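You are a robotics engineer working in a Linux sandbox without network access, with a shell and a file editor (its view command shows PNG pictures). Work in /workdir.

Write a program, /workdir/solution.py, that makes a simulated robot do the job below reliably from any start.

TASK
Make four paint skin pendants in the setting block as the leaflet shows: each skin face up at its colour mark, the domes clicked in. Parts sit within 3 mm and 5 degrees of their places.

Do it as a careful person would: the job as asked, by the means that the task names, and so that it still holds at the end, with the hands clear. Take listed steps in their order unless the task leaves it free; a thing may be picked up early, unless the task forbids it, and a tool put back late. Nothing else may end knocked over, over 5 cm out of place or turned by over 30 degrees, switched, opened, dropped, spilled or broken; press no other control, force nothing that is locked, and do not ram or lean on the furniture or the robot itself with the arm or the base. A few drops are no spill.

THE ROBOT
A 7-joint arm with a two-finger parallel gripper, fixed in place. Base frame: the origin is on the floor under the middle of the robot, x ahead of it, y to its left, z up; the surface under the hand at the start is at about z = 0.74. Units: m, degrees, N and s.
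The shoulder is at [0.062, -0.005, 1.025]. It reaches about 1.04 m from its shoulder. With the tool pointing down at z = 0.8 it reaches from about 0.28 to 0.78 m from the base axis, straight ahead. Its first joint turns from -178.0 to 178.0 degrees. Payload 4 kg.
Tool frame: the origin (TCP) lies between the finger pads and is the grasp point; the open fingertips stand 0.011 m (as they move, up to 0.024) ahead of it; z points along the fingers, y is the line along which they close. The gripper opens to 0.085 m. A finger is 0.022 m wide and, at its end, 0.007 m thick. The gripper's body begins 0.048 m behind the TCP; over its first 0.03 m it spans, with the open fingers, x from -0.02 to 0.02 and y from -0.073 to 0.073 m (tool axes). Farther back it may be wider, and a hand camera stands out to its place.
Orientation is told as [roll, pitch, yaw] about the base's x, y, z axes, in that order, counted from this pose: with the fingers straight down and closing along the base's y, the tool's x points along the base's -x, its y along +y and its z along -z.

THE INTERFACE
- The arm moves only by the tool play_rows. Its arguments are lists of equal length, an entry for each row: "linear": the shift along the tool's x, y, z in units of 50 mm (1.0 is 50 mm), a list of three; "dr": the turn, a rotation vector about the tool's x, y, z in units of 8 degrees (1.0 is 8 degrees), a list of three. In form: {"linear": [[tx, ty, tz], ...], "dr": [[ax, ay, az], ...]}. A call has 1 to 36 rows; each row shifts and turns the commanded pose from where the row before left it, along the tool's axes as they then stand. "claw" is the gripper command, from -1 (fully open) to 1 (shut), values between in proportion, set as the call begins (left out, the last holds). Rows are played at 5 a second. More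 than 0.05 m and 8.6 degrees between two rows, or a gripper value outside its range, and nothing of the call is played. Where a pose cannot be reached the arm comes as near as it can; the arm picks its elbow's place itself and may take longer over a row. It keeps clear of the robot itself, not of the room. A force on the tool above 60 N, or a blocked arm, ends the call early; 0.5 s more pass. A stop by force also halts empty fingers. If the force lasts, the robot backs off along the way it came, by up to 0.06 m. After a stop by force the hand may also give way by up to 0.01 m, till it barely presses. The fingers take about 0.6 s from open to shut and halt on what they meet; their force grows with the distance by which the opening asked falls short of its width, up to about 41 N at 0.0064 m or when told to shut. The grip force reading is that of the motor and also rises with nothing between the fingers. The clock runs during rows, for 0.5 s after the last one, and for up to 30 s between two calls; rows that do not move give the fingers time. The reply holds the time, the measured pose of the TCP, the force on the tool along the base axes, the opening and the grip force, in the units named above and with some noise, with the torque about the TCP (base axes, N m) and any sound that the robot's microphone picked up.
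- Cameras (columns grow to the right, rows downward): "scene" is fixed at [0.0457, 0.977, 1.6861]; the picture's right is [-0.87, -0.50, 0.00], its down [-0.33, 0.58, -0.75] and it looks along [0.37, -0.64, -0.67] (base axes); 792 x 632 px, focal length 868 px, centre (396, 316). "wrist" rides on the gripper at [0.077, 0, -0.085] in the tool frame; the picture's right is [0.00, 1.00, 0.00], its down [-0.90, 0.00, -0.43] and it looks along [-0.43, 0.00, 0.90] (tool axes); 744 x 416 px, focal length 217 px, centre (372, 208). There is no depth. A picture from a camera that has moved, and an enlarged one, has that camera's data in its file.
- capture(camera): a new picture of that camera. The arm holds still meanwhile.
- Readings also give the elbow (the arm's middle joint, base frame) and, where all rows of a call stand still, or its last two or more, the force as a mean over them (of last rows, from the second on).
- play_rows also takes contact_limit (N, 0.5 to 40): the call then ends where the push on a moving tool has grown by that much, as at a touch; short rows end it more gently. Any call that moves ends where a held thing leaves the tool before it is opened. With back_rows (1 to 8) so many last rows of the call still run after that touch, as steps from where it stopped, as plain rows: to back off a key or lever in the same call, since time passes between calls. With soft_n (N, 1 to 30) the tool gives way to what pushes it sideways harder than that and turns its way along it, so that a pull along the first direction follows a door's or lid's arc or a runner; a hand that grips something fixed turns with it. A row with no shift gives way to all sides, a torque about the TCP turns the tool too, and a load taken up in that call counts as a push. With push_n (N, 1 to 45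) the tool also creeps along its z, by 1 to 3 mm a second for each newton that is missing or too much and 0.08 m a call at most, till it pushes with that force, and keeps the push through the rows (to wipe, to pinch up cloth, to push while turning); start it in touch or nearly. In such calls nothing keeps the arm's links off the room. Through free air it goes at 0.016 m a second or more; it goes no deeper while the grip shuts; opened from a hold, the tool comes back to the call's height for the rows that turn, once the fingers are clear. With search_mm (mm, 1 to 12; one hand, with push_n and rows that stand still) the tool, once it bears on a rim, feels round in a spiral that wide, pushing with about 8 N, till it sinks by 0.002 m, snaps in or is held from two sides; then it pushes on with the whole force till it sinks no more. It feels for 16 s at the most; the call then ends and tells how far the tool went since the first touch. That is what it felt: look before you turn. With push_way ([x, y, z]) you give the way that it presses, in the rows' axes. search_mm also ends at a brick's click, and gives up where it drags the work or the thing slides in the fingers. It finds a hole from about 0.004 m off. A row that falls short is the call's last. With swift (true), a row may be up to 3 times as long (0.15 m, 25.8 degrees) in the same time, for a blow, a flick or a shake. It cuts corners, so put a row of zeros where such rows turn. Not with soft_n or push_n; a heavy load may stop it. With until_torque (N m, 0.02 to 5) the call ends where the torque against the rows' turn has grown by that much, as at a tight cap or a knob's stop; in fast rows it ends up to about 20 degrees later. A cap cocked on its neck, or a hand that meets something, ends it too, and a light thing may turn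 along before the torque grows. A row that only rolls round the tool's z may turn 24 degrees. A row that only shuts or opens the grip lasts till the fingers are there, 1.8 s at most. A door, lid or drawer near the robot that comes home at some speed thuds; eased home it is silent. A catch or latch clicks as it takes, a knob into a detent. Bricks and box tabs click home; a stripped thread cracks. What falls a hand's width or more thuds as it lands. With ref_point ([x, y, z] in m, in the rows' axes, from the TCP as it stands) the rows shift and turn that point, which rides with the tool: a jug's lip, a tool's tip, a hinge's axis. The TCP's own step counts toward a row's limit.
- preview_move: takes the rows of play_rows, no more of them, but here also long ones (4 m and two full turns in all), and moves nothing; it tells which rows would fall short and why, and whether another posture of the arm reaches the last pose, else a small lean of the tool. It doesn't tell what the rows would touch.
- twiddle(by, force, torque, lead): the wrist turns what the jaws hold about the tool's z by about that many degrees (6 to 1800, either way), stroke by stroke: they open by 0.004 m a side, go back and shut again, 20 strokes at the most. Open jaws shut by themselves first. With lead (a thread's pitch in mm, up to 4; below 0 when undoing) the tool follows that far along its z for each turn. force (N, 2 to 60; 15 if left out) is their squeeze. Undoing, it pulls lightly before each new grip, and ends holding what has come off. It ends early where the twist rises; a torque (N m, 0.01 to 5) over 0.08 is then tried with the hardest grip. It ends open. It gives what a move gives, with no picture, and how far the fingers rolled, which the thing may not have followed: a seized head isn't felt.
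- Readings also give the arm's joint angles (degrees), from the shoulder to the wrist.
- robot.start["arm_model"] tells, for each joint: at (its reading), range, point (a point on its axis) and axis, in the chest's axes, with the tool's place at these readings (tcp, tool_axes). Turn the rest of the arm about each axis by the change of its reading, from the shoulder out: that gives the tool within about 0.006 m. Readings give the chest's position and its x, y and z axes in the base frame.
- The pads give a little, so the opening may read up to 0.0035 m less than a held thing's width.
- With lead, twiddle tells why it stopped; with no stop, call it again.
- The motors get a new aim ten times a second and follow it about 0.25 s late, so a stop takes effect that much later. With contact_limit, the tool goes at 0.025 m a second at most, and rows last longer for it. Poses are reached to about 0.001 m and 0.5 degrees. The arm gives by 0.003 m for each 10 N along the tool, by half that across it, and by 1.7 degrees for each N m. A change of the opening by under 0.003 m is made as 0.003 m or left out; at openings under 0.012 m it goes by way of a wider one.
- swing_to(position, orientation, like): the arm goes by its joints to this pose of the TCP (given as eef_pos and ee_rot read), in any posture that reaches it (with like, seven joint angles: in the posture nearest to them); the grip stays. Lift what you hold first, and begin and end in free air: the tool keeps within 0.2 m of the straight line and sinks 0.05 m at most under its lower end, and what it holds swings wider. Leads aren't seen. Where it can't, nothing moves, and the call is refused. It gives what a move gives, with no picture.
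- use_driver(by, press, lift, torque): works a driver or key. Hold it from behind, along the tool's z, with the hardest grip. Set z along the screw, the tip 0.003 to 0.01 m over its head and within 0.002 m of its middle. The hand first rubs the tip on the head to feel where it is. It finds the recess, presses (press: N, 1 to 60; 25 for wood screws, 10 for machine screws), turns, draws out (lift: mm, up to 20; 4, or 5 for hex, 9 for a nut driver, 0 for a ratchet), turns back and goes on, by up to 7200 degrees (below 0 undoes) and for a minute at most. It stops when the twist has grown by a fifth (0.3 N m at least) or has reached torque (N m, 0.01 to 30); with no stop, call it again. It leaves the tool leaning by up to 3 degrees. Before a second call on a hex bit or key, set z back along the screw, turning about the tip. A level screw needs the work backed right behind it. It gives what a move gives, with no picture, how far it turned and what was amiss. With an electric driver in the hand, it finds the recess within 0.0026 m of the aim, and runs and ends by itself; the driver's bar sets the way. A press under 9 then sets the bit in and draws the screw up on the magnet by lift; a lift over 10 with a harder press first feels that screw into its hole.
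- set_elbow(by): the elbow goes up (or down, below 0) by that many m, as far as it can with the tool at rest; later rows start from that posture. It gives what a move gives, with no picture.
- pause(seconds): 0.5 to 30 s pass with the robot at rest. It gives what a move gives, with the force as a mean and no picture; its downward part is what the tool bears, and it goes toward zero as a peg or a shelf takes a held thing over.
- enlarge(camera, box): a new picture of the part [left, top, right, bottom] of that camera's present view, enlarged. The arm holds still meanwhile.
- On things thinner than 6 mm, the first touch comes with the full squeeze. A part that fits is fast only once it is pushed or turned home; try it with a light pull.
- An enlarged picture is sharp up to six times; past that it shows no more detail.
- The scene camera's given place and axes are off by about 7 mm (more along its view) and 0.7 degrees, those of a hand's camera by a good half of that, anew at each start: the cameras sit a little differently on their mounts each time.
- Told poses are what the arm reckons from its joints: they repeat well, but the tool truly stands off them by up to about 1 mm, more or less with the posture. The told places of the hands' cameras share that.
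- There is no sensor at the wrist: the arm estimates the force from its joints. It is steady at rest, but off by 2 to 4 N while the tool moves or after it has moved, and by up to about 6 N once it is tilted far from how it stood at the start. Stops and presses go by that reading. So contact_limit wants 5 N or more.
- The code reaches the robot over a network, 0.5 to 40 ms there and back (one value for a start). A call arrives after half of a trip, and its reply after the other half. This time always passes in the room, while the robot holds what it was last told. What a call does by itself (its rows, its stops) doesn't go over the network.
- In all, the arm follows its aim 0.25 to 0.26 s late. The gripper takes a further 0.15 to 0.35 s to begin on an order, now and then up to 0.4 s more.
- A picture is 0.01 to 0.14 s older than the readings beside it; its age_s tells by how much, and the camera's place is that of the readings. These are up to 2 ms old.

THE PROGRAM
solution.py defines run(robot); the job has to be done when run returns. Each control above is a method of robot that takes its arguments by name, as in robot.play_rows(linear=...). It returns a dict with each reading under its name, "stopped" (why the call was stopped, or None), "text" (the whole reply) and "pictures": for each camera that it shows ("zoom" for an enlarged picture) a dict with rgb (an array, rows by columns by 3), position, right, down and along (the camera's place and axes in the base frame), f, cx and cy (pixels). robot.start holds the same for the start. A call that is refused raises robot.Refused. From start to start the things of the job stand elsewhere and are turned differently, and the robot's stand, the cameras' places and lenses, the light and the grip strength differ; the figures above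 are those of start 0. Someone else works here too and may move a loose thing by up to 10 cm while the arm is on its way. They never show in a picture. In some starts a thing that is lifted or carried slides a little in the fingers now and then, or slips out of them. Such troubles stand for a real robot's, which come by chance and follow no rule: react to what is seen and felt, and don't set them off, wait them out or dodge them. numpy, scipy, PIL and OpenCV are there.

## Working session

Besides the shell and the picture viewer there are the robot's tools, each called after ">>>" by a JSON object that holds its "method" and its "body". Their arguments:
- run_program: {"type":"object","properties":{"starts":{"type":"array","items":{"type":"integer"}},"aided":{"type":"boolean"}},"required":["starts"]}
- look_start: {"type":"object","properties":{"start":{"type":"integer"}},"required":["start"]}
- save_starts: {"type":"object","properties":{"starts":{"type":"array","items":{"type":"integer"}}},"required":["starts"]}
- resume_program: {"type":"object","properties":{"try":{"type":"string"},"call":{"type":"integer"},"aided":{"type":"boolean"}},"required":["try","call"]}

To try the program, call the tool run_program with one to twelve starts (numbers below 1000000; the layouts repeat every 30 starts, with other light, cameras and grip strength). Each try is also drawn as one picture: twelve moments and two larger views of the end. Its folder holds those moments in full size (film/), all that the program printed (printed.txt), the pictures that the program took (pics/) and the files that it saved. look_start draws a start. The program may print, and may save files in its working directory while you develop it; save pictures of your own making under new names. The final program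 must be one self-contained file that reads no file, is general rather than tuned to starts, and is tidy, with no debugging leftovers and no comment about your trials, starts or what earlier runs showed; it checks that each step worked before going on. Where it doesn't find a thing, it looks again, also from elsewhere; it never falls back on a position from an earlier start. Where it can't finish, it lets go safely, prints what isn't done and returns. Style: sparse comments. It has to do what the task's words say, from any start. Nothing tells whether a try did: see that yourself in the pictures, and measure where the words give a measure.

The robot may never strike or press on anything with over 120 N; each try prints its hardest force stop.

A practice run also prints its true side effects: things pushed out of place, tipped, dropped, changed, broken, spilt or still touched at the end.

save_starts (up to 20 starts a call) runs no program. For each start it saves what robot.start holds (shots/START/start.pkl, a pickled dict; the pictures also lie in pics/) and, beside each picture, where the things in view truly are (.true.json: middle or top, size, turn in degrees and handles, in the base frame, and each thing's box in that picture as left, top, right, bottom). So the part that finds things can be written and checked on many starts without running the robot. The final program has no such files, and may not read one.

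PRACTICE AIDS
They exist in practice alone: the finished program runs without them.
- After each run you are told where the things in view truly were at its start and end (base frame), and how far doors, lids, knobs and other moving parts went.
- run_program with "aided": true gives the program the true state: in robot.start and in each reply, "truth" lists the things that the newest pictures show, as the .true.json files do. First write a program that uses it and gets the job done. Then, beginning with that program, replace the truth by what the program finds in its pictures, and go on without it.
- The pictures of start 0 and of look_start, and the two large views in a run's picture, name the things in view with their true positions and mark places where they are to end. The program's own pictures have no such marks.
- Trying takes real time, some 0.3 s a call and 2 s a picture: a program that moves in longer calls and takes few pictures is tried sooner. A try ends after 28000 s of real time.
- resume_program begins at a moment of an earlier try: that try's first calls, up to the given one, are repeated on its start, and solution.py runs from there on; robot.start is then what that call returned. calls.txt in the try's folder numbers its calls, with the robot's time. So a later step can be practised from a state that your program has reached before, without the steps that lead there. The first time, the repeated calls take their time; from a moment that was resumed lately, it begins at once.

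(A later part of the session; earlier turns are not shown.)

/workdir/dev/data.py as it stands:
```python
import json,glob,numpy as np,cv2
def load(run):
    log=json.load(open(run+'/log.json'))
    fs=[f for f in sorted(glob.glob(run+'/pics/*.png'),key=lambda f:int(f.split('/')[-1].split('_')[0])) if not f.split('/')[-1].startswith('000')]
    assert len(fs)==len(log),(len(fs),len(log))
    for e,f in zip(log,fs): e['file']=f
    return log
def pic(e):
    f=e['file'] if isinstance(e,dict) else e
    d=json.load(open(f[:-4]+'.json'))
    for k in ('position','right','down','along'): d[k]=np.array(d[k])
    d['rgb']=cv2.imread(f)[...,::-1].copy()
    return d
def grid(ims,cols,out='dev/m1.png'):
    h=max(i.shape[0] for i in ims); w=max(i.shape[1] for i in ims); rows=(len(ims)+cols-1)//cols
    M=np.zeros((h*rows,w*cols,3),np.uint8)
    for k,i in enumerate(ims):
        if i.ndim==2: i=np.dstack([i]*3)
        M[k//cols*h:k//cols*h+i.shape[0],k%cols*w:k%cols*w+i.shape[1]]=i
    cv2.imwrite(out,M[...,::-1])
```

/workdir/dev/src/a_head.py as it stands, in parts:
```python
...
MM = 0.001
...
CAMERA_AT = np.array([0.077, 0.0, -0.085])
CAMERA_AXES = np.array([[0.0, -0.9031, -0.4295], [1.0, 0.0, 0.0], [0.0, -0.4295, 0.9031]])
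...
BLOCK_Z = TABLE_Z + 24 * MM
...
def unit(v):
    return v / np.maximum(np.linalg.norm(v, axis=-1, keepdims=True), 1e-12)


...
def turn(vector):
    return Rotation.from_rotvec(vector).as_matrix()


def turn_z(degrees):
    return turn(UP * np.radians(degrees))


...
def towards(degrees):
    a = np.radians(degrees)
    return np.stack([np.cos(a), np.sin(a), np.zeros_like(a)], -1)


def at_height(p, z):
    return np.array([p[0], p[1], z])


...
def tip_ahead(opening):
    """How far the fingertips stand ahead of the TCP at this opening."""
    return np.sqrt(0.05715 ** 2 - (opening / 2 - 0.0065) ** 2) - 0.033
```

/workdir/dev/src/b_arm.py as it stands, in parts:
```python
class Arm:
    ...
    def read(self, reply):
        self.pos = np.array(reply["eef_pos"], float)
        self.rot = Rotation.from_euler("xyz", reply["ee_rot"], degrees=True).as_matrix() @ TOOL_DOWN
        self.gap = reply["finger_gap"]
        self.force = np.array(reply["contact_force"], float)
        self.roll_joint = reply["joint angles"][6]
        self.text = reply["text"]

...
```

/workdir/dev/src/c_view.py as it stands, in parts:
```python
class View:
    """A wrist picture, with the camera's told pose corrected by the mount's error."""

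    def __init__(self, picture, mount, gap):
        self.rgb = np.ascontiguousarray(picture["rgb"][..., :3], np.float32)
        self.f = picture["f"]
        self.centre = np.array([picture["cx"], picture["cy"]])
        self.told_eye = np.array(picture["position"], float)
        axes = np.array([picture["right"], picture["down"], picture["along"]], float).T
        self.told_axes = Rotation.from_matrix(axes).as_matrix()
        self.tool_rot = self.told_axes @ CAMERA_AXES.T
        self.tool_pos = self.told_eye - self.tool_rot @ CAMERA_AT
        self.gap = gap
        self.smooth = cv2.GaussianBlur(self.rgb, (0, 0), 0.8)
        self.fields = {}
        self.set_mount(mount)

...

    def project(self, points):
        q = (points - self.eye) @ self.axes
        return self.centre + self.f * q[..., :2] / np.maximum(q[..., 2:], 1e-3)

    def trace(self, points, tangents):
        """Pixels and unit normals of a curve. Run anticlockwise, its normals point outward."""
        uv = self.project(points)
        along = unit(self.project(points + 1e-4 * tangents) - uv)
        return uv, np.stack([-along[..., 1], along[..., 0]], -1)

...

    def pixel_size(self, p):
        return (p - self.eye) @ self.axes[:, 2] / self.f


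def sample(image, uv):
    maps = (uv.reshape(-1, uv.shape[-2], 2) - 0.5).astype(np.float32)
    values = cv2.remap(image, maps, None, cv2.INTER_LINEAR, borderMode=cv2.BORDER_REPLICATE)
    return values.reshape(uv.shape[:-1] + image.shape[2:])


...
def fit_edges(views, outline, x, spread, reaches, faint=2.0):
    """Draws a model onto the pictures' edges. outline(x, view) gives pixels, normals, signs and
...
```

View /workdir/dev/m1.png

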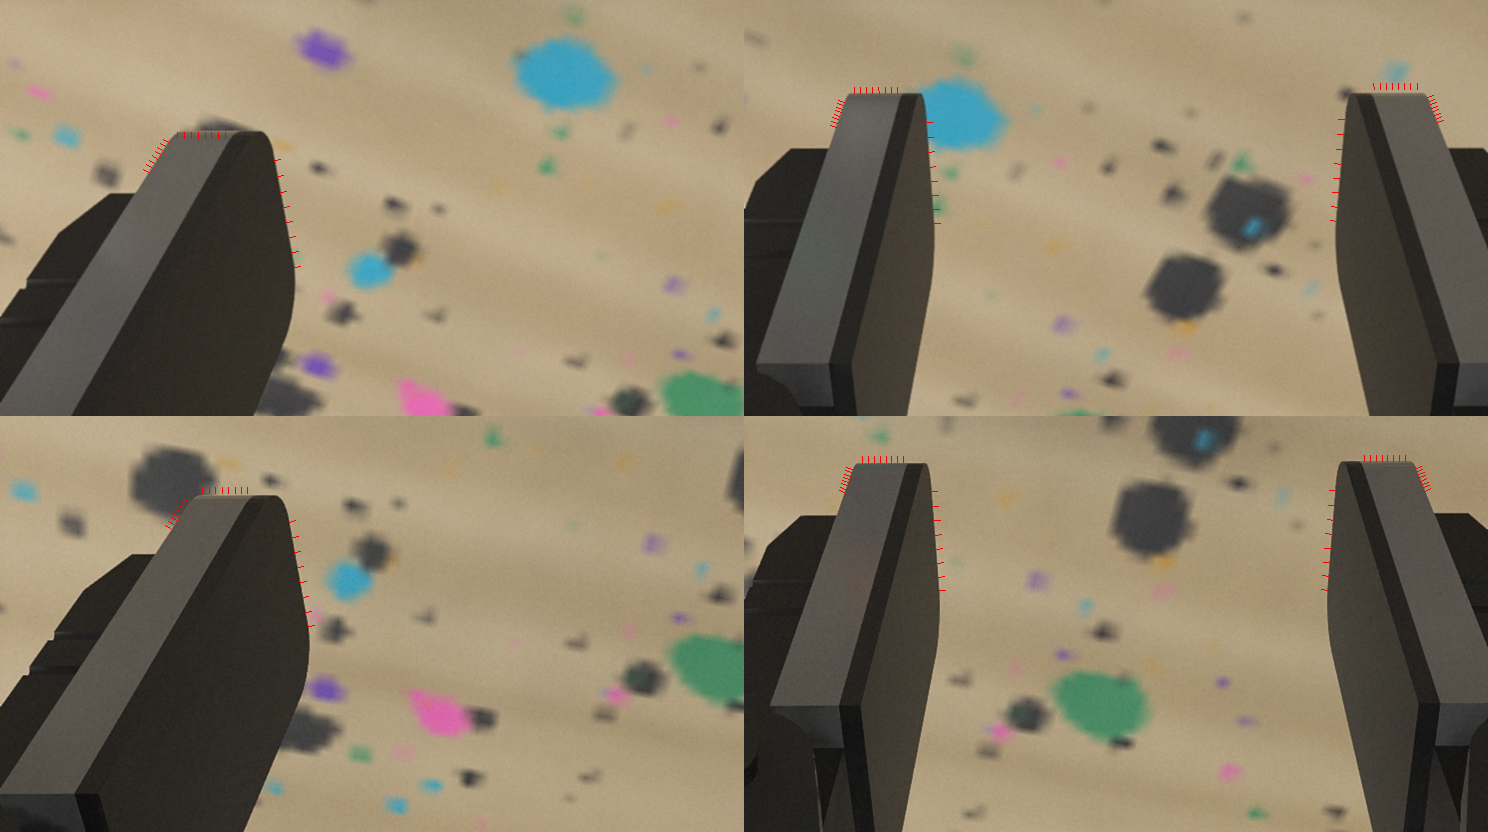

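```bash
cd /workdir; cat > dev/src/d_models.py <<'E'

NEST_PITCH, NEST_Y, MARK_Y = 57.6 * MM, 7 * MM, -30.7 * MM
RING_IN, RING_OUT, RING_HEIGHT = 18.65 * MM, 22.33 * MM, 2.5 * MM
MARK_SIZE = np.array([26.05, 14.12]) * MM
BLOCK_SIZE = np.array([250, 90]) * MM
NEST_X = (np.arange(4) - 1.5) * NEST_PITCH


def finger_edges(gap):
    """Points and tangents of the fingertips' outline, in the tool frame."""
    along = np.linspace(0, 1, 8)[:, None]
    lines = np.array([[(10.5, 5.5, -1.6), (10.5, 1.5, -1.6)], [(6, -0.3, 0), (-6, -0.3, 0)],
                      [(11, 6.5, -8), (11, 6.5, -4)]]) * MM + (0, gap / 2, tip_ahead(gap))
    lines = np.concatenate([lines, lines[:, ::-1] * (1, -1, 1)])
    points = np.vstack([a + along * (b - a) for a, b in lines])
    return points, np.repeat(unit(lines[:, 1] - lines[:, 0]), len(along), 0)


def finger_outline(view):
    points, tangents = finger_edges(view.gap)
    uv, normal = view.trace(view.tool_pos + points @ view.tool_rot.T, tangents @ view.tool_rot.T)
    return uv, normal, -np.ones(len(uv)), np.ones(len(uv))


def rough_mount(view):
    """The camera's shift on its mount, to a millimetre, from where the dark fingers show."""
    points, tangents = finger_edges(view.gap)
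    normal = finger_outline(view)[1]
    span = np.arange(-12, 12.1, 0.75) * MM
    shifts = np.stack(np.meshgrid(span, span, span[::2]), -1).reshape(-1, 3) @ CAMERA_AXES.T
    uv = view.project(view.tool_pos + (points[::2] - shifts[:, None]) @ view.tool_rot.T)
    grey = np.log(view.smooth.mean(2) + 10)
    contrast = sample(grey, uv + 4 * normal[::2]) - sample(grey, uv - 4 * normal[::2])
    return np.r_[shifts[np.minimum(contrast, 0.4).sum(1).argmax()], 0, 0, 0]


def block_outline(pose, view, rings=range(4)):
    """The colour marks and those edges of the rings that hide their own sides."""
    origin, rot = pose[:3], turn_z(pose[3])
    eye = (view.told_eye - origin) @ rot
    angles = np.arange(120, 421, 10.0)
    radial, around = towards(angles), towards(angles + 90)
    along = np.linspace(-0.4, 0.4, 7)[:, None]
    points, tangents, signs, weights = [], [], [], []
    for i, x in enumerate(NEST_X):
        centre = np.array([x, NEST_Y, RING_HEIGHT])
        far = radial @ unit(at_height(centre - eye, 0))
        for radius, way in ((RING_OUT, 1), (RING_IN, -1)):
            points.append(centre + radius * radial)
            tangents.append(way * around)
            signs.append(np.ones(len(angles)))
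            weights.append((way * far > 0.1) * float(i in rings))
        for k in range(4):
            out, side = towards(90.0 * k), towards(90.0 * k + 90)
            points.append((x, MARK_Y, 0) + MARK_SIZE[k % 2] / 2 * out + along * MARK_SIZE[1 - k % 2] * side)
            tangents.append(np.tile(side, (len(along), 1)))
            signs.append(np.zeros(len(along)))
            weights.append(np.ones(len(along)))
    uv, normal = view.trace(origin + np.vstack(points) @ rot.T, np.vstack(tangents) @ rot.T)
    return uv, normal, np.concatenate(signs), np.concatenate(weights) * view.clear_of_hand(uv)


def fit_mount(finger_views, block_view, block):
    """The camera's error on its mount: the fingers give its place, the level block its tilt."""
    views = finger_views + [block_view]
    mount = rough_mount(finger_views[0])

    def outline(x, view):
        view.set_mount(x[:6])
        return block_outline(x[6:], view) if view is block_view else finger_outline(view)

    block_view.set_mount(mount)
    block = fit_edges([block_view], block_outline, block, [4 * MM] * 3 + [2], (24, 16, 10, 6))[0]
    spread = [MM] * 3 + [0.007] * 3 + [2 * MM] * 3 + [1]
    x = fit_edges(views, outline, np.r_[mount, block], spread, (10, 8, 5, 3, 2))[0]
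    shares = [fit_edges([view], outline, x, np.full(10, 1e-7), (2,))[1] for view in views]
    return x[:6], x[6:], min(shares)


class Kind:
    """A round part, in mm: a wall, a cap on it (or none), and circles that show on top."""

    def __init__(self, name, radius, wall, cap, circles):
        self.name, self.radius, self.wall = name, radius * MM, wall * MM
        self.height = self.wall + cap * MM
        self.circles = np.array(circles, float).reshape(-1, 2) * MM
        self.slopes = np.radians(np.r_[-2, np.arange(2, 91, 4)])
        self.radii = np.full(len(self.slopes), self.radius)
        self.heights = np.where(self.slopes > 0, self.wall, 0.0)
        if cap:
            sphere = (radius ** 2 + cap ** 2) / (2 * cap) * MM
            on_cap = sphere * np.cos(self.slopes) < self.radius
            self.radii[on_cap] = sphere * np.cos(self.slopes[on_cap])
            self.heights[on_cap] = self.height - sphere * (1 - np.sin(self.slopes[on_cap]))

    def outline(self, base, axis, view, count=60):
        """Pixels, normals and weights of the silhouette, the wall's top edge and the circles.
        Base and axis may hold many poses."""
        base, axis = base[..., None, :], axis[..., None, :]
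        angles = (np.arange(count)[:, None] + 0.5) * 2 * np.pi / count
        first = unit(np.cross(view.axes[:, 0], axis))
        radial = np.cos(angles) * first + np.sin(angles) * np.cross(axis, first)
        sight = view.eye - base - self.wall / 2 * axis - self.radius * radial
        near, above = (radial * sight).sum(-1), (axis * sight).sum(-1)
        slope = np.arctan2(-near * np.sign(above), np.abs(above))
        radius, height = np.interp(slope, self.slopes, self.radii), np.interp(slope, self.slopes, self.heights)
        curves = [base + radius[..., None] * radial + height[..., None] * axis,
                  base + self.radius * radial + self.wall * axis]
        weights = [np.ones_like(slope), 1.0 * (near > 0.1 * np.abs(above))]
        for radius, height in self.circles:
            curves.append(base + radius * radial + height * axis)
            weights.append(0.5 * (above > 0))
        uv, normal = view.trace(np.concatenate(curves, -2), np.concatenate([np.cross(axis, radial)] * len(curves), -2))
        return uv, normal, np.concatenate(weights, -1)


def axis_of(lean):
    """The unit axis whose horizontal angles from the vertical are these two, in radians."""
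    angle = np.maximum(np.linalg.norm(lean, axis=-1, keepdims=True), 1e-9)
    return np.concatenate([np.sin(angle) * lean / angle, np.cos(angle)], -1)

E
python3 - <<'E'
s=open('/workdir/dev/src/c_view.py').read()
a=s.index("    def __init__"); b=s.index("    def project")
s=s[:a]+'''    def __init__(self, picture, tool_pos, gap, mount):
        self.rgb = np.ascontiguousarray(picture["rgb"][..., :3], np.float32)
        self.smooth = cv2.GaussianBlur(self.rgb, (0, 0), 0.8)
        self.f = picture["f"]
        self.centre = np.array([picture["cx"], picture["cy"]])
        axes = np.array([picture["right"], picture["down"], picture["along"]], float).T
        self.told_axes = Rotation.from_matrix(axes).as_matrix()
        self.tool_pos, self.tool_rot, self.gap = tool_pos, self.told_axes @ CAMERA_AXES.T, gap
        self.told_eye = tool_pos + self.tool_rot @ CAMERA_AT
        self.fields = {}
        self.set_mount(mount)

    def set_mount(self, mount):
        self.eye = self.told_eye + self.tool_rot @ mount[:3]
        self.axes = self.told_axes @ turn(mount[3:])

'''+s[b:]
s=s.replace('''    def pixel_size''','''    def clear_of_hand(self, uv):
        """Which pixels show neither a finger nor the gripper's body."""
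        rays = np.concatenate([(uv - self.centre) / self.f, np.ones_like(uv[..., :1])], -1) @ self.axes.T
        rays, eye = rays @ self.tool_rot, (self.eye - self.tool_pos) @ self.tool_rot
        hit = eye + rays * (tip_ahead(self.gap) - eye[2]) / np.maximum(rays[..., 2:], 1e-3)
        between = (np.abs(hit[..., 1]) < self.gap / 2 - 0.7 * MM) & (hit[..., 0] > -0.035)
        return (hit[..., 0] > 12 * MM) | between

    def pixel_size''')
open('/workdir/dev/src/c_view.py','w').write(s)
E
cat > dev/lib.py <<'E'
import sys; sys.path.insert(0,'/workdir/dev')
from data import *
import pickle,time
for _f in sorted(glob.glob('/workdir/dev/src/*.py')): exec(compile(open(_f).read(),_f,'exec'))
np.set_printoptions(linewidth=200,suppress=True,precision=2)
def mkview(e,mount=np.zeros(6)): return View(pic(e),np.array(e['p']),e['gap'],mount)
def tr(T): return T['things'] if isinstance(T,dict) else T
RUNS=sorted(glob.glob('/workdir/runs/01[01]_*'))
def draw(v,uv,w=None,col=(255,0,0),im=None):
    im=v.rgb.astype(np.uint8) if im is None else im
    for i,p in enumerate(uv):
        if w is None or w[i]>0: cv2.circle(im,tuple(np.round((p-.5)*8).astype(int).tolist()),8,col,-1,cv2.LINE_AA,3)
    return im
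E
cat > dev/t_mount.py <<'E'
from lib import *
old=pickle.load(open('mounts.pkl','rb')); M={}
for r in RUNS:
    L=load(r); b=[t for t in tr(L[1]['truth']) if t['name']=='setting block'][0]
    for k in (0,1):
        fv=[mkview(e) for e in L if e['tag'] in ('fing85','fing40')]
        bv=mkview([e for e in L if e['tag']=='block'][k]); t=time.time()
        m,blk,sh=fit_mount(fv,bv,np.r_[b['centre'][:2],BLOCK_Z,b['yaw']])
        if k==0: M[r]=m
        print(r[-7:],m[:3]*1e3,np.degrees(m[3:]),'diff',(m-old[r])[:3]*1e3,np.degrees((m-old[r])[3:]),'blk',(blk[:3]-[*b['centre'][:2],BLOCK_Z])*1e3,'%.2f %.1fs'%(sh,time.time()-t))
pickle.dump(M,open('mounts2.pkl','wb'))
E
cd dev; python3 t_mount.py
```

```text
_start0 [ 0.13 -2.13  3.12] [ 0.2   0.02 -0.04] diff [ 0.77 -0.03  0.14] [-0.22  0.04 -0.44] blk [-0.87 -1.85 -0.01] 0.57 0.1s
_start0 [ 0.13 -1.9   3.12] [ 0.2  -0.08 -0.02] diff [0.76 0.2  0.14] [-0.22 -0.06 -0.43] blk [-0.31 -1.9   0.05] 0.60 0.1s
start19 [-1.3  -1.91 -2.04] [-0.03  0.1   0.19] diff [ 0.37 -0.52  0.51] [-0.19  0.2   0.05] blk [ 0.04 -1.16  0.02] 0.56 0.1s
start19 [-1.31 -1.39 -2.12] [-0.01 -0.14  0.2 ] diff [0.36 0.   0.43] [-0.17 -0.05  0.05] blk [ 0.08 -0.58  0.17] 0.58 0.1s
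start26 [-3.47  1.79  0.26] [ 0.21 -0.17 -0.33] diff [ 0.86 -0.02  1.04] [-0.56 -0.05  0.19] blk [-0.87 -0.11  0.48] 0.90 0.1s
start26 [-3.65  1.56  0.11] [ 0.32 -0.06 -0.33] diff [ 0.68 -0.25  0.89] [-0.45  0.05  0.2 ] blk [ 0.34 -0.12 -0.01] 0.80 0.1s
start38 [-3.48  1.73  1.39] [-0.5   0.06  0.27] diff [-0.15 -0.11 -0.05] [ 0.19 -0.24  0.43] blk [ 1.5  -0.43  0.93] 0.40 0.1s
start38 [-3.19  1.49  1.6 ] [-0.67  0.18  0.32] diff [ 0.14 -0.35  0.15] [ 0.01 -0.12  0.48] blk [ 1.24 -0.91  0.76] 0.40 0.1s
start42 [-1.13  0.75 -6.31] [ 0.32 -0.3   0.26] diff [0.96 0.15 0.12] [-0.38 -0.09 -0.25] blk [ 0.11 -0.72  0.18] 0.71 0.1s
start42 [-0.87  0.14 -6.08] [ 0.16 -0.02  0.29] diff [ 1.22 -0.47  0.36] [-0.55  0.19 -0.22] blk [0.5  0.09 0.05] 0.75 0.1s
start50 [ 2.16  4.88 -0.62] [-0.02  0.01 -0.31] diff [-0.06  0.42 -0.2 ] [-0.01 -0.13 -0.04] blk [ 1.06 -1.6   0.27] 0.80 0.1s
start50 [ 2.29  4.59 -0.54] [-0.1   0.13 -0.34] diff [ 0.08  0.13 -0.11] [-0.09 -0.01 -0.08] blk [ 1.16 -1.29  0.07] 0.80 0.1s
start53 [-2.8  -4.35  3.94] [-0.18 -0.1  -0.35] diff [-0.17  0.09  0.36] [-0.04 -0.06  0.21] blk [-0.03 -1.81  0.14] 0.44 0.1s
start53 [-2.97 -4.61  3.68] [-0.06 -0.01 -0.41] diff [-0.34 -0.16  0.1 ] [0.09 0.03 0.15] blk [ 0.33 -1.9   0.14] 0.44 0.1s
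start54 [-2.21 -0.52 -0.08] [-0.14  0.19 -0.01] diff [ 0.31 -0.2  -0.95] [-0.15  0.16 -0.32] blk [-1.14 -0.31  1.25] 0.71 0.1s
start54 [-2.1  -0.25  0.09] [-0.22  0.03 -0.05] diff [ 0.42  0.08 -0.78] [-0.23  0.01 -0.37] blk [-0.65 -0.23  0.85] 0.83 0.1s
start57 [-1.79  3.19  9.1 ] [-0.28  0.1   0.14] diff [0.09 0.46 1.34] [ 0.02 -0.07 -0.14] blk [0.19 1.07 0.21] 0.69 0.1s
start57 [-1.74  2.97  9.2 ] [-0.33  0.2   0.14] diff [0.14 0.25 1.43] [-0.03  0.03 -0.14] blk [-0.    1.14  0.41] 0.67 0.1s
```

```bash
cd /workdir; ls; ls dev dev/src runs; wc -l dev/src/*.py; cat dev/src/a_head.py dev/src/b_arm.py
```

```text
dev
pics
runs
shots
solution.py
start0
dev:
base.py
calib.py
calib2.py
collect.py
data.py
last.sh
lib.py
m1.png
m2.png
meas0.py
mont.py
mounts.pkl
mounts2.pkl
src
t_mount.py

dev/src:
a_head.py
b_arm.py
c_view.py
d_models.py

runs:
003_start1
004_start1
005_start1
006_start0
007_start1
008_start1
009_start1
010_start0
010_start19
010_start26
011_start38
011_start42
011_start50
011_start53
011_start54
011_start57
   67 dev/src/a_head.py
   92 dev/src/b_arm.py
   99 dev/src/c_view.py
  121 dev/src/d_models.py
  379 total
"""Makes four paint skin pendants in the setting block: trays, then skins, then domes."""
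import cv2
import numpy as np
from scipy import ndimage
from scipy.spatial.transform import Rotation

MM = 0.001
UP = np.array([0.0, 0.0, 1.0])
TOOL_DOWN = np.diag([-1.0, 1.0, -1.0])
CAMERA_AT = np.array([0.077, 0.0, -0.085])
CAMERA_AXES = np.array([[0.0, -0.9031, -0.4295], [1.0, 0.0, 0.0], [0.0, -0.4295, 0.9031]])
WRIST_BEHIND = 0.3095
WRIST_REACH = 0.722
MAX_SPIN = 150.0
FULL_OPEN = 85 * MM

TABLE_Z = 0.74
BOARD_Z = TABLE_Z + 9 * MM
BLOCK_Z = TABLE_Z + 24 * MM


class Trouble(Exception):
    """A step did not work."""


def unit(v):
    return v / np.maximum(np.linalg.norm(v, axis=-1, keepdims=True), 1e-12)


def wrap(degrees):
    return (degrees + 180.0) % 360.0 - 180.0


def turn(vector):
    return Rotation.from_rotvec(vector).as_matrix()


def turn_z(degrees):
    return turn(UP * np.radians(degrees))


def heading(v):
    return np.degrees(np.arctan2(v[1], v[0]))


def towards(degrees):
    a = np.radians(degrees)
    return np.stack([np.cos(a), np.sin(a), np.zeros_like(a)], -1)


def at_height(p, z):
    return np.array([p[0], p[1], z])


def apart(a, b):
    return float(np.hypot(a[0] - b[0], a[1] - b[1]))


def lean_of(axis):
    """The shortest rotation vector that takes the vertical to this axis."""
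    return unit(np.cross(UP, axis)) * np.arccos(np.clip(axis[2], -1, 1))


def tip_ahead(opening):
    """How far the fingertips stand ahead of the TCP at this opening."""
    return np.sqrt(0.05715 ** 2 - (opening / 2 - 0.0065) ** 2) - 0.033


class Arm:
    """Absolute moves. Spin is the hand's turn from having its camera on the far side."""

    def __init__(self, robot):
        self.robot = robot
        self.shoulder = np.array(robot.start["chest position"]) + robot.start["arm_model"]["point"][1]
        self.read(robot.start)
        self.aim, self.aim_rot = self.pos, self.rot
        self.opening = self.gap

    def read(self, reply):
        self.pos = np.array(reply["eef_pos"], float)
        self.rot = Rotation.from_euler("xyz", reply["ee_rot"], degrees=True).as_matrix() @ TOOL_DOWN
        self.gap = reply["finger_gap"]
        self.force = np.array(reply["contact_force"], float)
        self.roll_joint = reply["joint angles"][6]
        self.text = reply["text"]

    def bearing(self, p):
        return heading(p - self.shoulder)

    def attitude(self, p, spin=0.0, lean=0.0):
        outward = turn(np.array([0.0, -np.radians(lean), 0.0]))
        return turn_z(self.bearing(p)) @ outward @ turn_z(spin + 180) @ TOOL_DOWN

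    def spin_of(self, p, rot):
        upright = turn(-lean_of(-rot[:, 2])) @ rot
        return wrap(heading(upright[:, 0]) - self.bearing(p))

    def reaches(self, p, rot):
        stretch = np.linalg.norm(p - WRIST_BEHIND * rot[:, 2] - self.shoulder)
        return 0.3 < stretch < WRIST_REACH and abs(self.spin_of(p, rot)) <= MAX_SPIN

    def plan(self, poses, step):
        """Rows through the poses; the wrist turns the way that keeps it off its end stop."""
        p, rot = self.aim, self.aim_rot
        spin = self.roll_joint + wrap(self.spin_of(p, rot) - self.roll_joint)
        linear, dr = [], []
        for goal, goal_rot in poses:
            goal_spin = self.spin_of(goal, goal_rot)
            p0, lean0, yaw0 = p, lean_of(-rot[:, 2]), spin + self.bearing(p)
            lean1, yaw1 = lean_of(-goal_rot[:, 2]), goal_spin + self.bearing(goal)
            angle = abs(yaw1 - yaw0) + np.degrees(np.linalg.norm(lean1 - lean0))
            count = int(np.ceil(max(np.linalg.norm(goal - p0) / step, angle / 8, 1)))
            for t in np.arange(1, count + 1) / count:
                q = p0 + t * (goal - p0)
                q_rot = turn(lean0 + t * (lean1 - lean0)) @ turn_z(yaw0 + t * (yaw1 - yaw0) + 180) @ TOOL_DOWN
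                linear.append((rot.T @ (q - p) / 0.05).tolist())
                dr.append((Rotation.from_matrix(rot.T @ q_rot).as_rotvec(degrees=True) / 8).tolist())
                p, rot = q, q_rot
            spin = goal_spin
        return linear, dr

    def follow(self, poses, step=0.04, **options):
        """Plays the way through the poses and tells whether it got to the end."""
        linear, dr = self.plan(poses, step)
        for i in range(0, len(linear), 36):
            reply = self.robot.play_rows(linear=linear[i:i + 36], dr=dr[i:i + 36], **options)
            self.read(reply)
            if reply["stopped"] or "out of reach" in self.text:
                self.aim, self.aim_rot = self.pos, self.rot
                return False
        self.aim, self.aim_rot = poses[-1]
        return True

    def move(self, p, rot=None, **options):
        return self.follow([(p, self.aim_rot if rot is None else rot)], **options)

    def travel(self, p, rot, height):
        """Up to the given height, across, and down to the pose."""
        poses = []
        if self.aim[2] < height - MM:
            poses += [(at_height(self.aim, height), self.aim_rot)] * 2
        if p[2] < height - MM:
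            poses += [(at_height(p, height), rot)] * 2
        return self.follow(poses + [(p, rot)])

    def set_opening(self, opening):
        claw = float(np.clip(1 - 2 * opening / FULL_OPEN, -1, 1))
        self.read(self.robot.play_rows(linear=[[0, 0, 0]], dr=[[0, 0, 0]], claw=claw))
        self.opening = opening

    def camera_pose(self, eye, lean=0.0):
        """The tool pose that puts the camera at the eye point, leaning out as far as reach demands."""
        for angle in np.arange(lean, 45, 2.0):
            rot = self.attitude(eye, 0.0, angle)
            p = eye - rot @ CAMERA_AT
            if self.reaches(p, rot):
                return p, rot
        return None
```

```bash
cd /workdir; cat dev/src/c_view.py dev/src/d_models.py dev/lib.py dev/data.py dev/collect.py dev/last.sh
```

```text
class View:
    """A wrist picture, with the camera's told pose corrected by the mount's error."""

    def __init__(self, picture, tool_pos, gap, mount):
        self.rgb = np.ascontiguousarray(picture["rgb"][..., :3], np.float32)
        self.smooth = cv2.GaussianBlur(self.rgb, (0, 0), 0.8)
        self.f = picture["f"]
        self.centre = np.array([picture["cx"], picture["cy"]])
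        axes = np.array([picture["right"], picture["down"], picture["along"]], float).T
        self.told_axes = Rotation.from_matrix(axes).as_matrix()
        self.tool_pos, self.tool_rot, self.gap = tool_pos, self.told_axes @ CAMERA_AXES.T, gap
        self.told_eye = tool_pos + self.tool_rot @ CAMERA_AT
        self.fields = {}
        self.set_mount(mount)

    def set_mount(self, mount):
        self.eye = self.told_eye + self.tool_rot @ mount[:3]
        self.axes = self.told_axes @ turn(mount[3:])

    def project(self, points):
        q = (points - self.eye) @ self.axes
        return self.centre + self.f * q[..., :2] / np.maximum(q[..., 2:], 1e-3)

    def trace(self, points, tangents):
        """Pixels and unit normals of a curve. Run anticlockwise, its normals point outward."""
        uv = self.project(points)
        along = unit(self.project(points + 1e-4 * tangents) - uv)
        return uv, np.stack([-along[..., 1], along[..., 0]], -1)

    def inside(self, uv, margin=2):
        height, width = self.rgb.shape[:2]
        return ((uv[..., 0] > margin) & (uv[..., 0] < width - margin)
                & (uv[..., 1] > margin) & (uv[..., 1] < height - margin))

    def clear_of_hand(self, uv):
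        """Which pixels show neither a finger nor the gripper's body."""
        rays = np.concatenate([(uv - self.centre) / self.f, np.ones_like(uv[..., :1])], -1) @ self.axes.T
        rays, eye = rays @ self.tool_rot, (self.eye - self.tool_pos) @ self.tool_rot
        hit = eye + rays * (tip_ahead(self.gap) - eye[2]) / np.maximum(rays[..., 2:], 1e-3)
        between = (np.abs(hit[..., 1]) < self.gap / 2 - 0.7 * MM) & (hit[..., 0] > -0.035)
        return (hit[..., 0] > 12 * MM) | between

    def pixel_size(self, p):
        return (p - self.eye) @ self.axes[:, 2] / self.f


def sample(image, uv):
    maps = (uv.reshape(-1, uv.shape[-2], 2) - 0.5).astype(np.float32)
    values = cv2.remap(image, maps, None, cv2.INTER_LINEAR, borderMode=cv2.BORDER_REPLICATE)
    return values.reshape(uv.shape[:-1] + image.shape[2:])


def nearest_edges(view, uv, normal, sign, reach):
    """For each point the offset to the best edge along its normal, and that edge's strength.
    Sign 1 wants it brighter behind the normal, -1 darker, 0 takes any change of colour."""
    steps = np.arange(-reach - 1, reach + 1.01, 0.5)
    profile = sample(view.smooth, uv[:, None] + steps[None, :, None] * normal[:, None])
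    slope = profile[:, :-2] - profile[:, 2:]
    steps = steps[1:-1]
    strength = np.where(sign[:, None] == 0, np.sqrt((slope ** 2).mean(-1)), sign[:, None] * slope.mean(-1))
    middle = strength[:, 1:-1]
    peak = (middle >= strength[:, :-2]) & (middle > strength[:, 2:]) & (middle > 0)
    merit = peak * np.sqrt(np.abs(middle)) * np.exp(-(steps[1:-1] / reach) ** 2)
    best = merit.argmax(1) + 1
    rows = np.arange(len(uv))
    a, b, c = (strength[rows, best + k] for k in (-1, 0, 1))
    offset = steps[best] + 0.25 * np.clip((a - c) / np.minimum(a - 2 * b + c, -1e-6), -1, 1)
    return offset, np.where(merit.max(1) > 0, b, 0.0)


def fit_edges(views, outline, x, spread, reaches, faint=2.0):
    """Draws a model onto the pictures' edges. outline(x, view) gives pixels, normals, signs and
    weights; spread tells how far each parameter may stray. Returns the parameters and the share
    of the outline that lies on an edge."""
    start, spread = np.array(x, float), np.asarray(spread, float)
    x, count, share = start.copy(), len(start), 0.0
    for reach in reaches:
        jacobians, offsets, weights, total = [], [], [], 0.0
        for view in views:
            uv, normal, sign, weight = outline(x, view)
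            weight = weight * view.inside(uv)
            offset, strength = nearest_edges(view, uv, normal, sign, reach)
            shifted = [outline(x + 1e-3 * step, view)[0] - uv for step in np.diag(spread)]
            jacobians.append(1e3 * np.einsum("knc,nc->nk", np.array(shifted), normal))
            offsets.append(offset)
            weights.append(weight * (strength > faint))
            total += weight.sum()
        jacobian, offset, weight = np.vstack(jacobians), np.concatenate(offsets), np.concatenate(weights)
        strayed = (x - start) / spread
        step = np.zeros(count)
        for width in np.geomspace(reach, max(reach / 5, 0.6), 5):
            w = weight / (1 + ((offset - jacobian @ step) / width) ** 2) ** 2
            step = np.linalg.solve(jacobian.T @ (w[:, None] * jacobian) + np.eye(count),
                                   jacobian.T @ (w * offset) - strayed)
        x = x + step * spread
        share = (weight * (np.abs(offset - jacobian @ step) < 1.2)).sum() / max(total, 1e-6)
    return x, share


NEST_PITCH, NEST_Y, MARK_Y = 57.6 * MM, 7 * MM, -30.7 * MM
RING_IN, RING_OUT, RING_HEIGHT = 18.65 * MM, 22.33 * MM, 2.5 * MM
MARK_SIZE = np.array([26.05, 14.12]) * MM
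BLOCK_SIZE = np.array([250, 90]) * MM
NEST_X = (np.arange(4) - 1.5) * NEST_PITCH


def finger_edges(gap):
    """Points and tangents of the fingertips' outline, in the tool frame."""
    along = np.linspace(0, 1, 8)[:, None]
    lines = np.array([[(10.5, 5.5, -1.6), (10.5, 1.5, -1.6)], [(6, -0.3, 0), (-6, -0.3, 0)],
                      [(11, 6.5, -8), (11, 6.5, -4)]]) * MM + (0, gap / 2, tip_ahead(gap))
    lines = np.concatenate([lines, lines[:, ::-1] * (1, -1, 1)])
    points = np.vstack([a + along * (b - a) for a, b in lines])
    return points, np.repeat(unit(lines[:, 1] - lines[:, 0]), len(along), 0)


def finger_outline(view):
    points, tangents = finger_edges(view.gap)
    uv, normal = view.trace(view.tool_pos + points @ view.tool_rot.T, tangents @ view.tool_rot.T)
    return uv, normal, -np.ones(len(uv)), np.ones(len(uv))


def rough_mount(view):
    """The camera's shift on its mount, to a millimetre, from where the dark fingers show."""
    points, tangents = finger_edges(view.gap)
    normal = finger_outline(view)[1]
    span = np.arange(-12, 12.1, 0.75) * MM
    shifts = np.stack(np.meshgrid(span, span, span[::2]), -1).reshape(-1, 3) @ CAMERA_AXES.T
    uv = view.project(view.tool_pos + (points[::2] - shifts[:, None]) @ view.tool_rot.T)
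    grey = np.log(view.smooth.mean(2) + 10)
    contrast = sample(grey, uv + 4 * normal[::2]) - sample(grey, uv - 4 * normal[::2])
    return np.r_[shifts[np.minimum(contrast, 0.4).sum(1).argmax()], 0, 0, 0]


def block_outline(pose, view, rings=range(4)):
    """The colour marks and those edges of the rings that hide their own sides."""
    origin, rot = pose[:3], turn_z(pose[3])
    eye = (view.told_eye - origin) @ rot
    angles = np.arange(120, 421, 10.0)
    radial, around = towards(angles), towards(angles + 90)
    along = np.linspace(-0.4, 0.4, 7)[:, None]
    points, tangents, signs, weights = [], [], [], []
    for i, x in enumerate(NEST_X):
        centre = np.array([x, NEST_Y, RING_HEIGHT])
        far = radial @ unit(at_height(centre - eye, 0))
        for radius, way in ((RING_OUT, 1), (RING_IN, -1)):
            points.append(centre + radius * radial)
            tangents.append(way * around)
            signs.append(np.ones(len(angles)))
            weights.append((way * far > 0.1) * float(i in rings))
        for k in range(4):
            out, side = towards(90.0 * k), towards(90.0 * k + 90)
            points.append((x, MARK_Y, 0) + MARK_SIZE[k % 2] / 2 * out + along * MARK_SIZE[1 - k % 2] * side)
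            tangents.append(np.tile(side, (len(along), 1)))
            signs.append(np.zeros(len(along)))
            weights.append(np.ones(len(along)))
    uv, normal = view.trace(origin + np.vstack(points) @ rot.T, np.vstack(tangents) @ rot.T)
    return uv, normal, np.concatenate(signs), np.concatenate(weights) * view.clear_of_hand(uv)


def fit_mount(finger_views, block_view, block):
    """The camera's error on its mount: the fingers give its place, the level block its tilt."""
    views = finger_views + [block_view]
    mount = rough_mount(finger_views[0])

    def outline(x, view):
        view.set_mount(x[:6])
        return block_outline(x[6:], view) if view is block_view else finger_outline(view)

    block_view.set_mount(mount)
    block = fit_edges([block_view], block_outline, block, [4 * MM] * 3 + [2], (24, 16, 10, 6))[0]
    spread = [MM] * 3 + [0.007] * 3 + [2 * MM] * 3 + [1]
    x = fit_edges(views, outline, np.r_[mount, block], spread, (10, 8, 5, 3, 2))[0]
    shares = [fit_edges([view], outline, x, np.full(10, 1e-7), (2,))[1] for view in views]
    return x[:6], x[6:], min(shares)


class Kind:
    """A round part, in mm: a wall, a cap on it (or none), and circles that show on top."""

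    def __init__(self, name, radius, wall, cap, circles):
        self.name, self.radius, self.wall = name, radius * MM, wall * MM
        self.height = self.wall + cap * MM
        self.circles = np.array(circles, float).reshape(-1, 2) * MM
        self.slopes = np.radians(np.r_[-2, np.arange(2, 91, 4)])
        self.radii = np.full(len(self.slopes), self.radius)
        self.heights = np.where(self.slopes > 0, self.wall, 0.0)
        if cap:
            sphere = (radius ** 2 + cap ** 2) / (2 * cap) * MM
            on_cap = sphere * np.cos(self.slopes) < self.radius
            self.radii[on_cap] = sphere * np.cos(self.slopes[on_cap])
            self.heights[on_cap] = self.height - sphere * (1 - np.sin(self.slopes[on_cap]))

    def outline(self, base, axis, view, count=60):
        """Pixels, normals and weights of the silhouette, the wall's top edge and the circles.
        Base and axis may hold many poses."""
        base, axis = base[..., None, :], axis[..., None, :]
        angles = (np.arange(count)[:, None] + 0.5) * 2 * np.pi / count
        first = unit(np.cross(view.axes[:, 0], axis))
        radial = np.cos(angles) * first + np.sin(angles) * np.cross(axis, first)
        sight = view.eye - base - self.wall / 2 * axis - self.radius * radial
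        near, above = (radial * sight).sum(-1), (axis * sight).sum(-1)
        slope = np.arctan2(-near * np.sign(above), np.abs(above))
        radius, height = np.interp(slope, self.slopes, self.radii), np.interp(slope, self.slopes, self.heights)
        curves = [base + radius[..., None] * radial + height[..., None] * axis,
                  base + self.radius * radial + self.wall * axis]
        weights = [np.ones_like(slope), 1.0 * (near > 0.1 * np.abs(above))]
        for radius, height in self.circles:
            curves.append(base + radius * radial + height * axis)
            weights.append(0.5 * (above > 0))
        uv, normal = view.trace(np.concatenate(curves, -2), np.concatenate([np.cross(axis, radial)] * len(curves), -2))
        return uv, normal, np.concatenate(weights, -1)


def axis_of(lean):
    """The unit axis whose horizontal angles from the vertical are these two, in radians."""
    angle = np.maximum(np.linalg.norm(lean, axis=-1, keepdims=True), 1e-9)
    return np.concatenate([np.sin(angle) * lean / angle, np.cos(angle)], -1)

import sys; sys.path.insert(0,'/workdir/dev')
from data import *
import pickle,time
for _f in sorted(glob.glob('/workdir/dev/src/*.py')): exec(compile(open(_f).read(),_f,'exec'))
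np.set_printoptions(linewidth=200,suppress=True,precision=2)
def mkview(e,mount=np.zeros(6)): return View(pic(e),np.array(e['p']),e['gap'],mount)
def tr(T): return T['things'] if isinstance(T,dict) else T
RUNS=sorted(glob.glob('/workdir/runs/01[01]_*'))
def draw(v,uv,w=None,col=(255,0,0),im=None):
    im=v.rgb.astype(np.uint8) if im is None else im
    for i,p in enumerate(uv):
        if w is None or w[i]>0: cv2.circle(im,tuple(np.round((p-.5)*8).astype(int).tolist()),8,col,-1,cv2.LINE_AA,3)
    return im
import json,glob,numpy as np,cv2
def load(run):
    log=json.load(open(run+'/log.json'))
    fs=[f for f in sorted(glob.glob(run+'/pics/*.png'),key=lambda f:int(f.split('/')[-1].split('_')[0])) if not f.split('/')[-1].startswith('000')]
    assert len(fs)==len(log),(len(fs),len(log))
    for e,f in zip(log,fs): e['file']=f
    return log
def pic(e):
    f=e['file'] if isinstance(e,dict) else e
    d=json.load(open(f[:-4]+'.json'))
    for k in ('position','right','down','along'): d[k]=np.array(d[k])
    d['rgb']=cv2.imread(f)[...,::-1].copy()
    return d
def grid(ims,cols,out='dev/m1.png'):
    h=max(i.shape[0] for i in ims); w=max(i.shape[1] for i in ims); rows=(len(ims)+cols-1)//cols
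    M=np.zeros((h*rows,w*cols,3),np.uint8)
    for k,i in enumerate(ims):
        if i.ndim==2: i=np.dstack([i]*3)
        M[k//cols*h:k//cols*h+i.shape[0],k%cols*w:k%cols*w+i.shape[1]]=i
    cv2.imwrite(out,M[...,::-1])
import json
def project(pic,P):
    d=np.asarray(P,float)-pic['position']
    z=d@pic['along']
    return np.stack([pic['cx']+pic['f']*(d@pic['right'])/z,pic['cy']+pic['f']*(d@pic['down'])/z],-1)
def run(robot):
    a=Arm(robot); log=[]
    T=robot.start['truth']; T=T['things'] if isinstance(T,dict) else T
    def snap(tag,box=None,**kw):
        r=robot.capture(camera='wrist') if box is None else robot.enlarge(camera='wrist',box=[int(round(v)) for v in box])
        pic=r['pictures']['wrist' if box is None else 'zoom']
        log.append(dict(tag=tag,p=a.pos.tolist(),R=a.rot.tolist(),gap=a.gap,truth=r['truth'] if box is None else None,**kw))
        return pic
    def told():
        R=a.rot; return dict(position=a.pos+R@CAMERA_AT,right=R[:,1],down=R@[-0.903,0,-0.43],along=R@[-0.43,0,0.903],f=216.9,cx=372,cy=208)
    def zoom(tag,P,half,**kw):
        u,v=project(told(),P); u=np.clip(u,half,744-half); h=half*416/744; v=np.clip(v,h,416-h)
        return snap(tag,[u-half,v-h,u+half,v+h],**kw)
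    def station(eye,lean=0,h=0.83):
        q=a.camera_pose(np.array(eye),lean)
        ok=a.travel(*q,h)
        if not ok: print('short',eye,a.text)
    az=a.bearing(a.pos)
    station(at_height(a.shoulder+0.55*towards(az),1.12),8,1.0); snap('over0')
    B=[np.array(t['centre']) for t in T if t['name']=='setting block'][0]
    station(at_height(B,1.14),8); snap('over1')
    T=log[-1]['truth']; T=T['things'] if isinstance(T,dict) else T
    g=lambda n:[t for t in T if t['name']==n]
    by=g('setting block')[0]['yaw']
    ps=at_height(a.shoulder+0.45*towards(a.bearing(B)),0.86)
    a.travel(ps,a.attitude(ps),0.86)
    snap('fing85',[272,228,472,340])
    snap('fing85L',[250,228,374,297]); snap('fing85R',[370,228,494,297])
    a.set_opening(0.04); snap('fing40',[310,222,434,291])
    a.set_opening(0.085)
    for k,(spin,lean) in enumerate(CAL):
        R=a.attitude(B,spin,lean); 
        eye=at_height(B,0.764)-0.2*R@np.array([-np.sin(.14),0,np.cos(.14)])
        p=eye-R@CAMERA_AT
        if not a.reaches(p,R): continue
        a.travel(p,R,0.86); snap('blockw'); zoom('block',B,150)
    for name,board in (('pendant tray','pendant tray board'),('clear dome','paint skin board')):
        P=np.mean([t['centre'] for t in g(name)],0)
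        if g(board): P=np.array(g(board)[0]['centre'])
        station(at_height(P,1.01),8); snap('survey',name=name)
        er=towards(a.bearing(P)); et=np.cross(UP,er)
        for dx in (-1,1):
            for dy in (-1,1): zoom('tile',at_height(P,.75)+0.09*dx*et+0.055*dy*er,93,name=name)
        for i,t in enumerate(g(name)+(g('green paint skin disc')+g('orange paint skin disc') if 'dome' in name else [])):
            P=np.array(t['centre']); er=towards(a.bearing(P)); et=np.cross(UP,er)
            for j,(r,l) in enumerate(((0.06,0),(-0.02,0.09),(-0.02,-0.09))):
                station(at_height(P,0.75+0.17)+r*er+l*et,0 if j==0 else 0)
                zoom('part',P,62,thing=t,view=j)
    json.dump(log,open('log.json','w'))
CAL=[(0,0),(-90,0),(90,0),(140,0),(0,25),(0,-12)]
ls -d /workdir/runs/* | tail -${1:-1}
```

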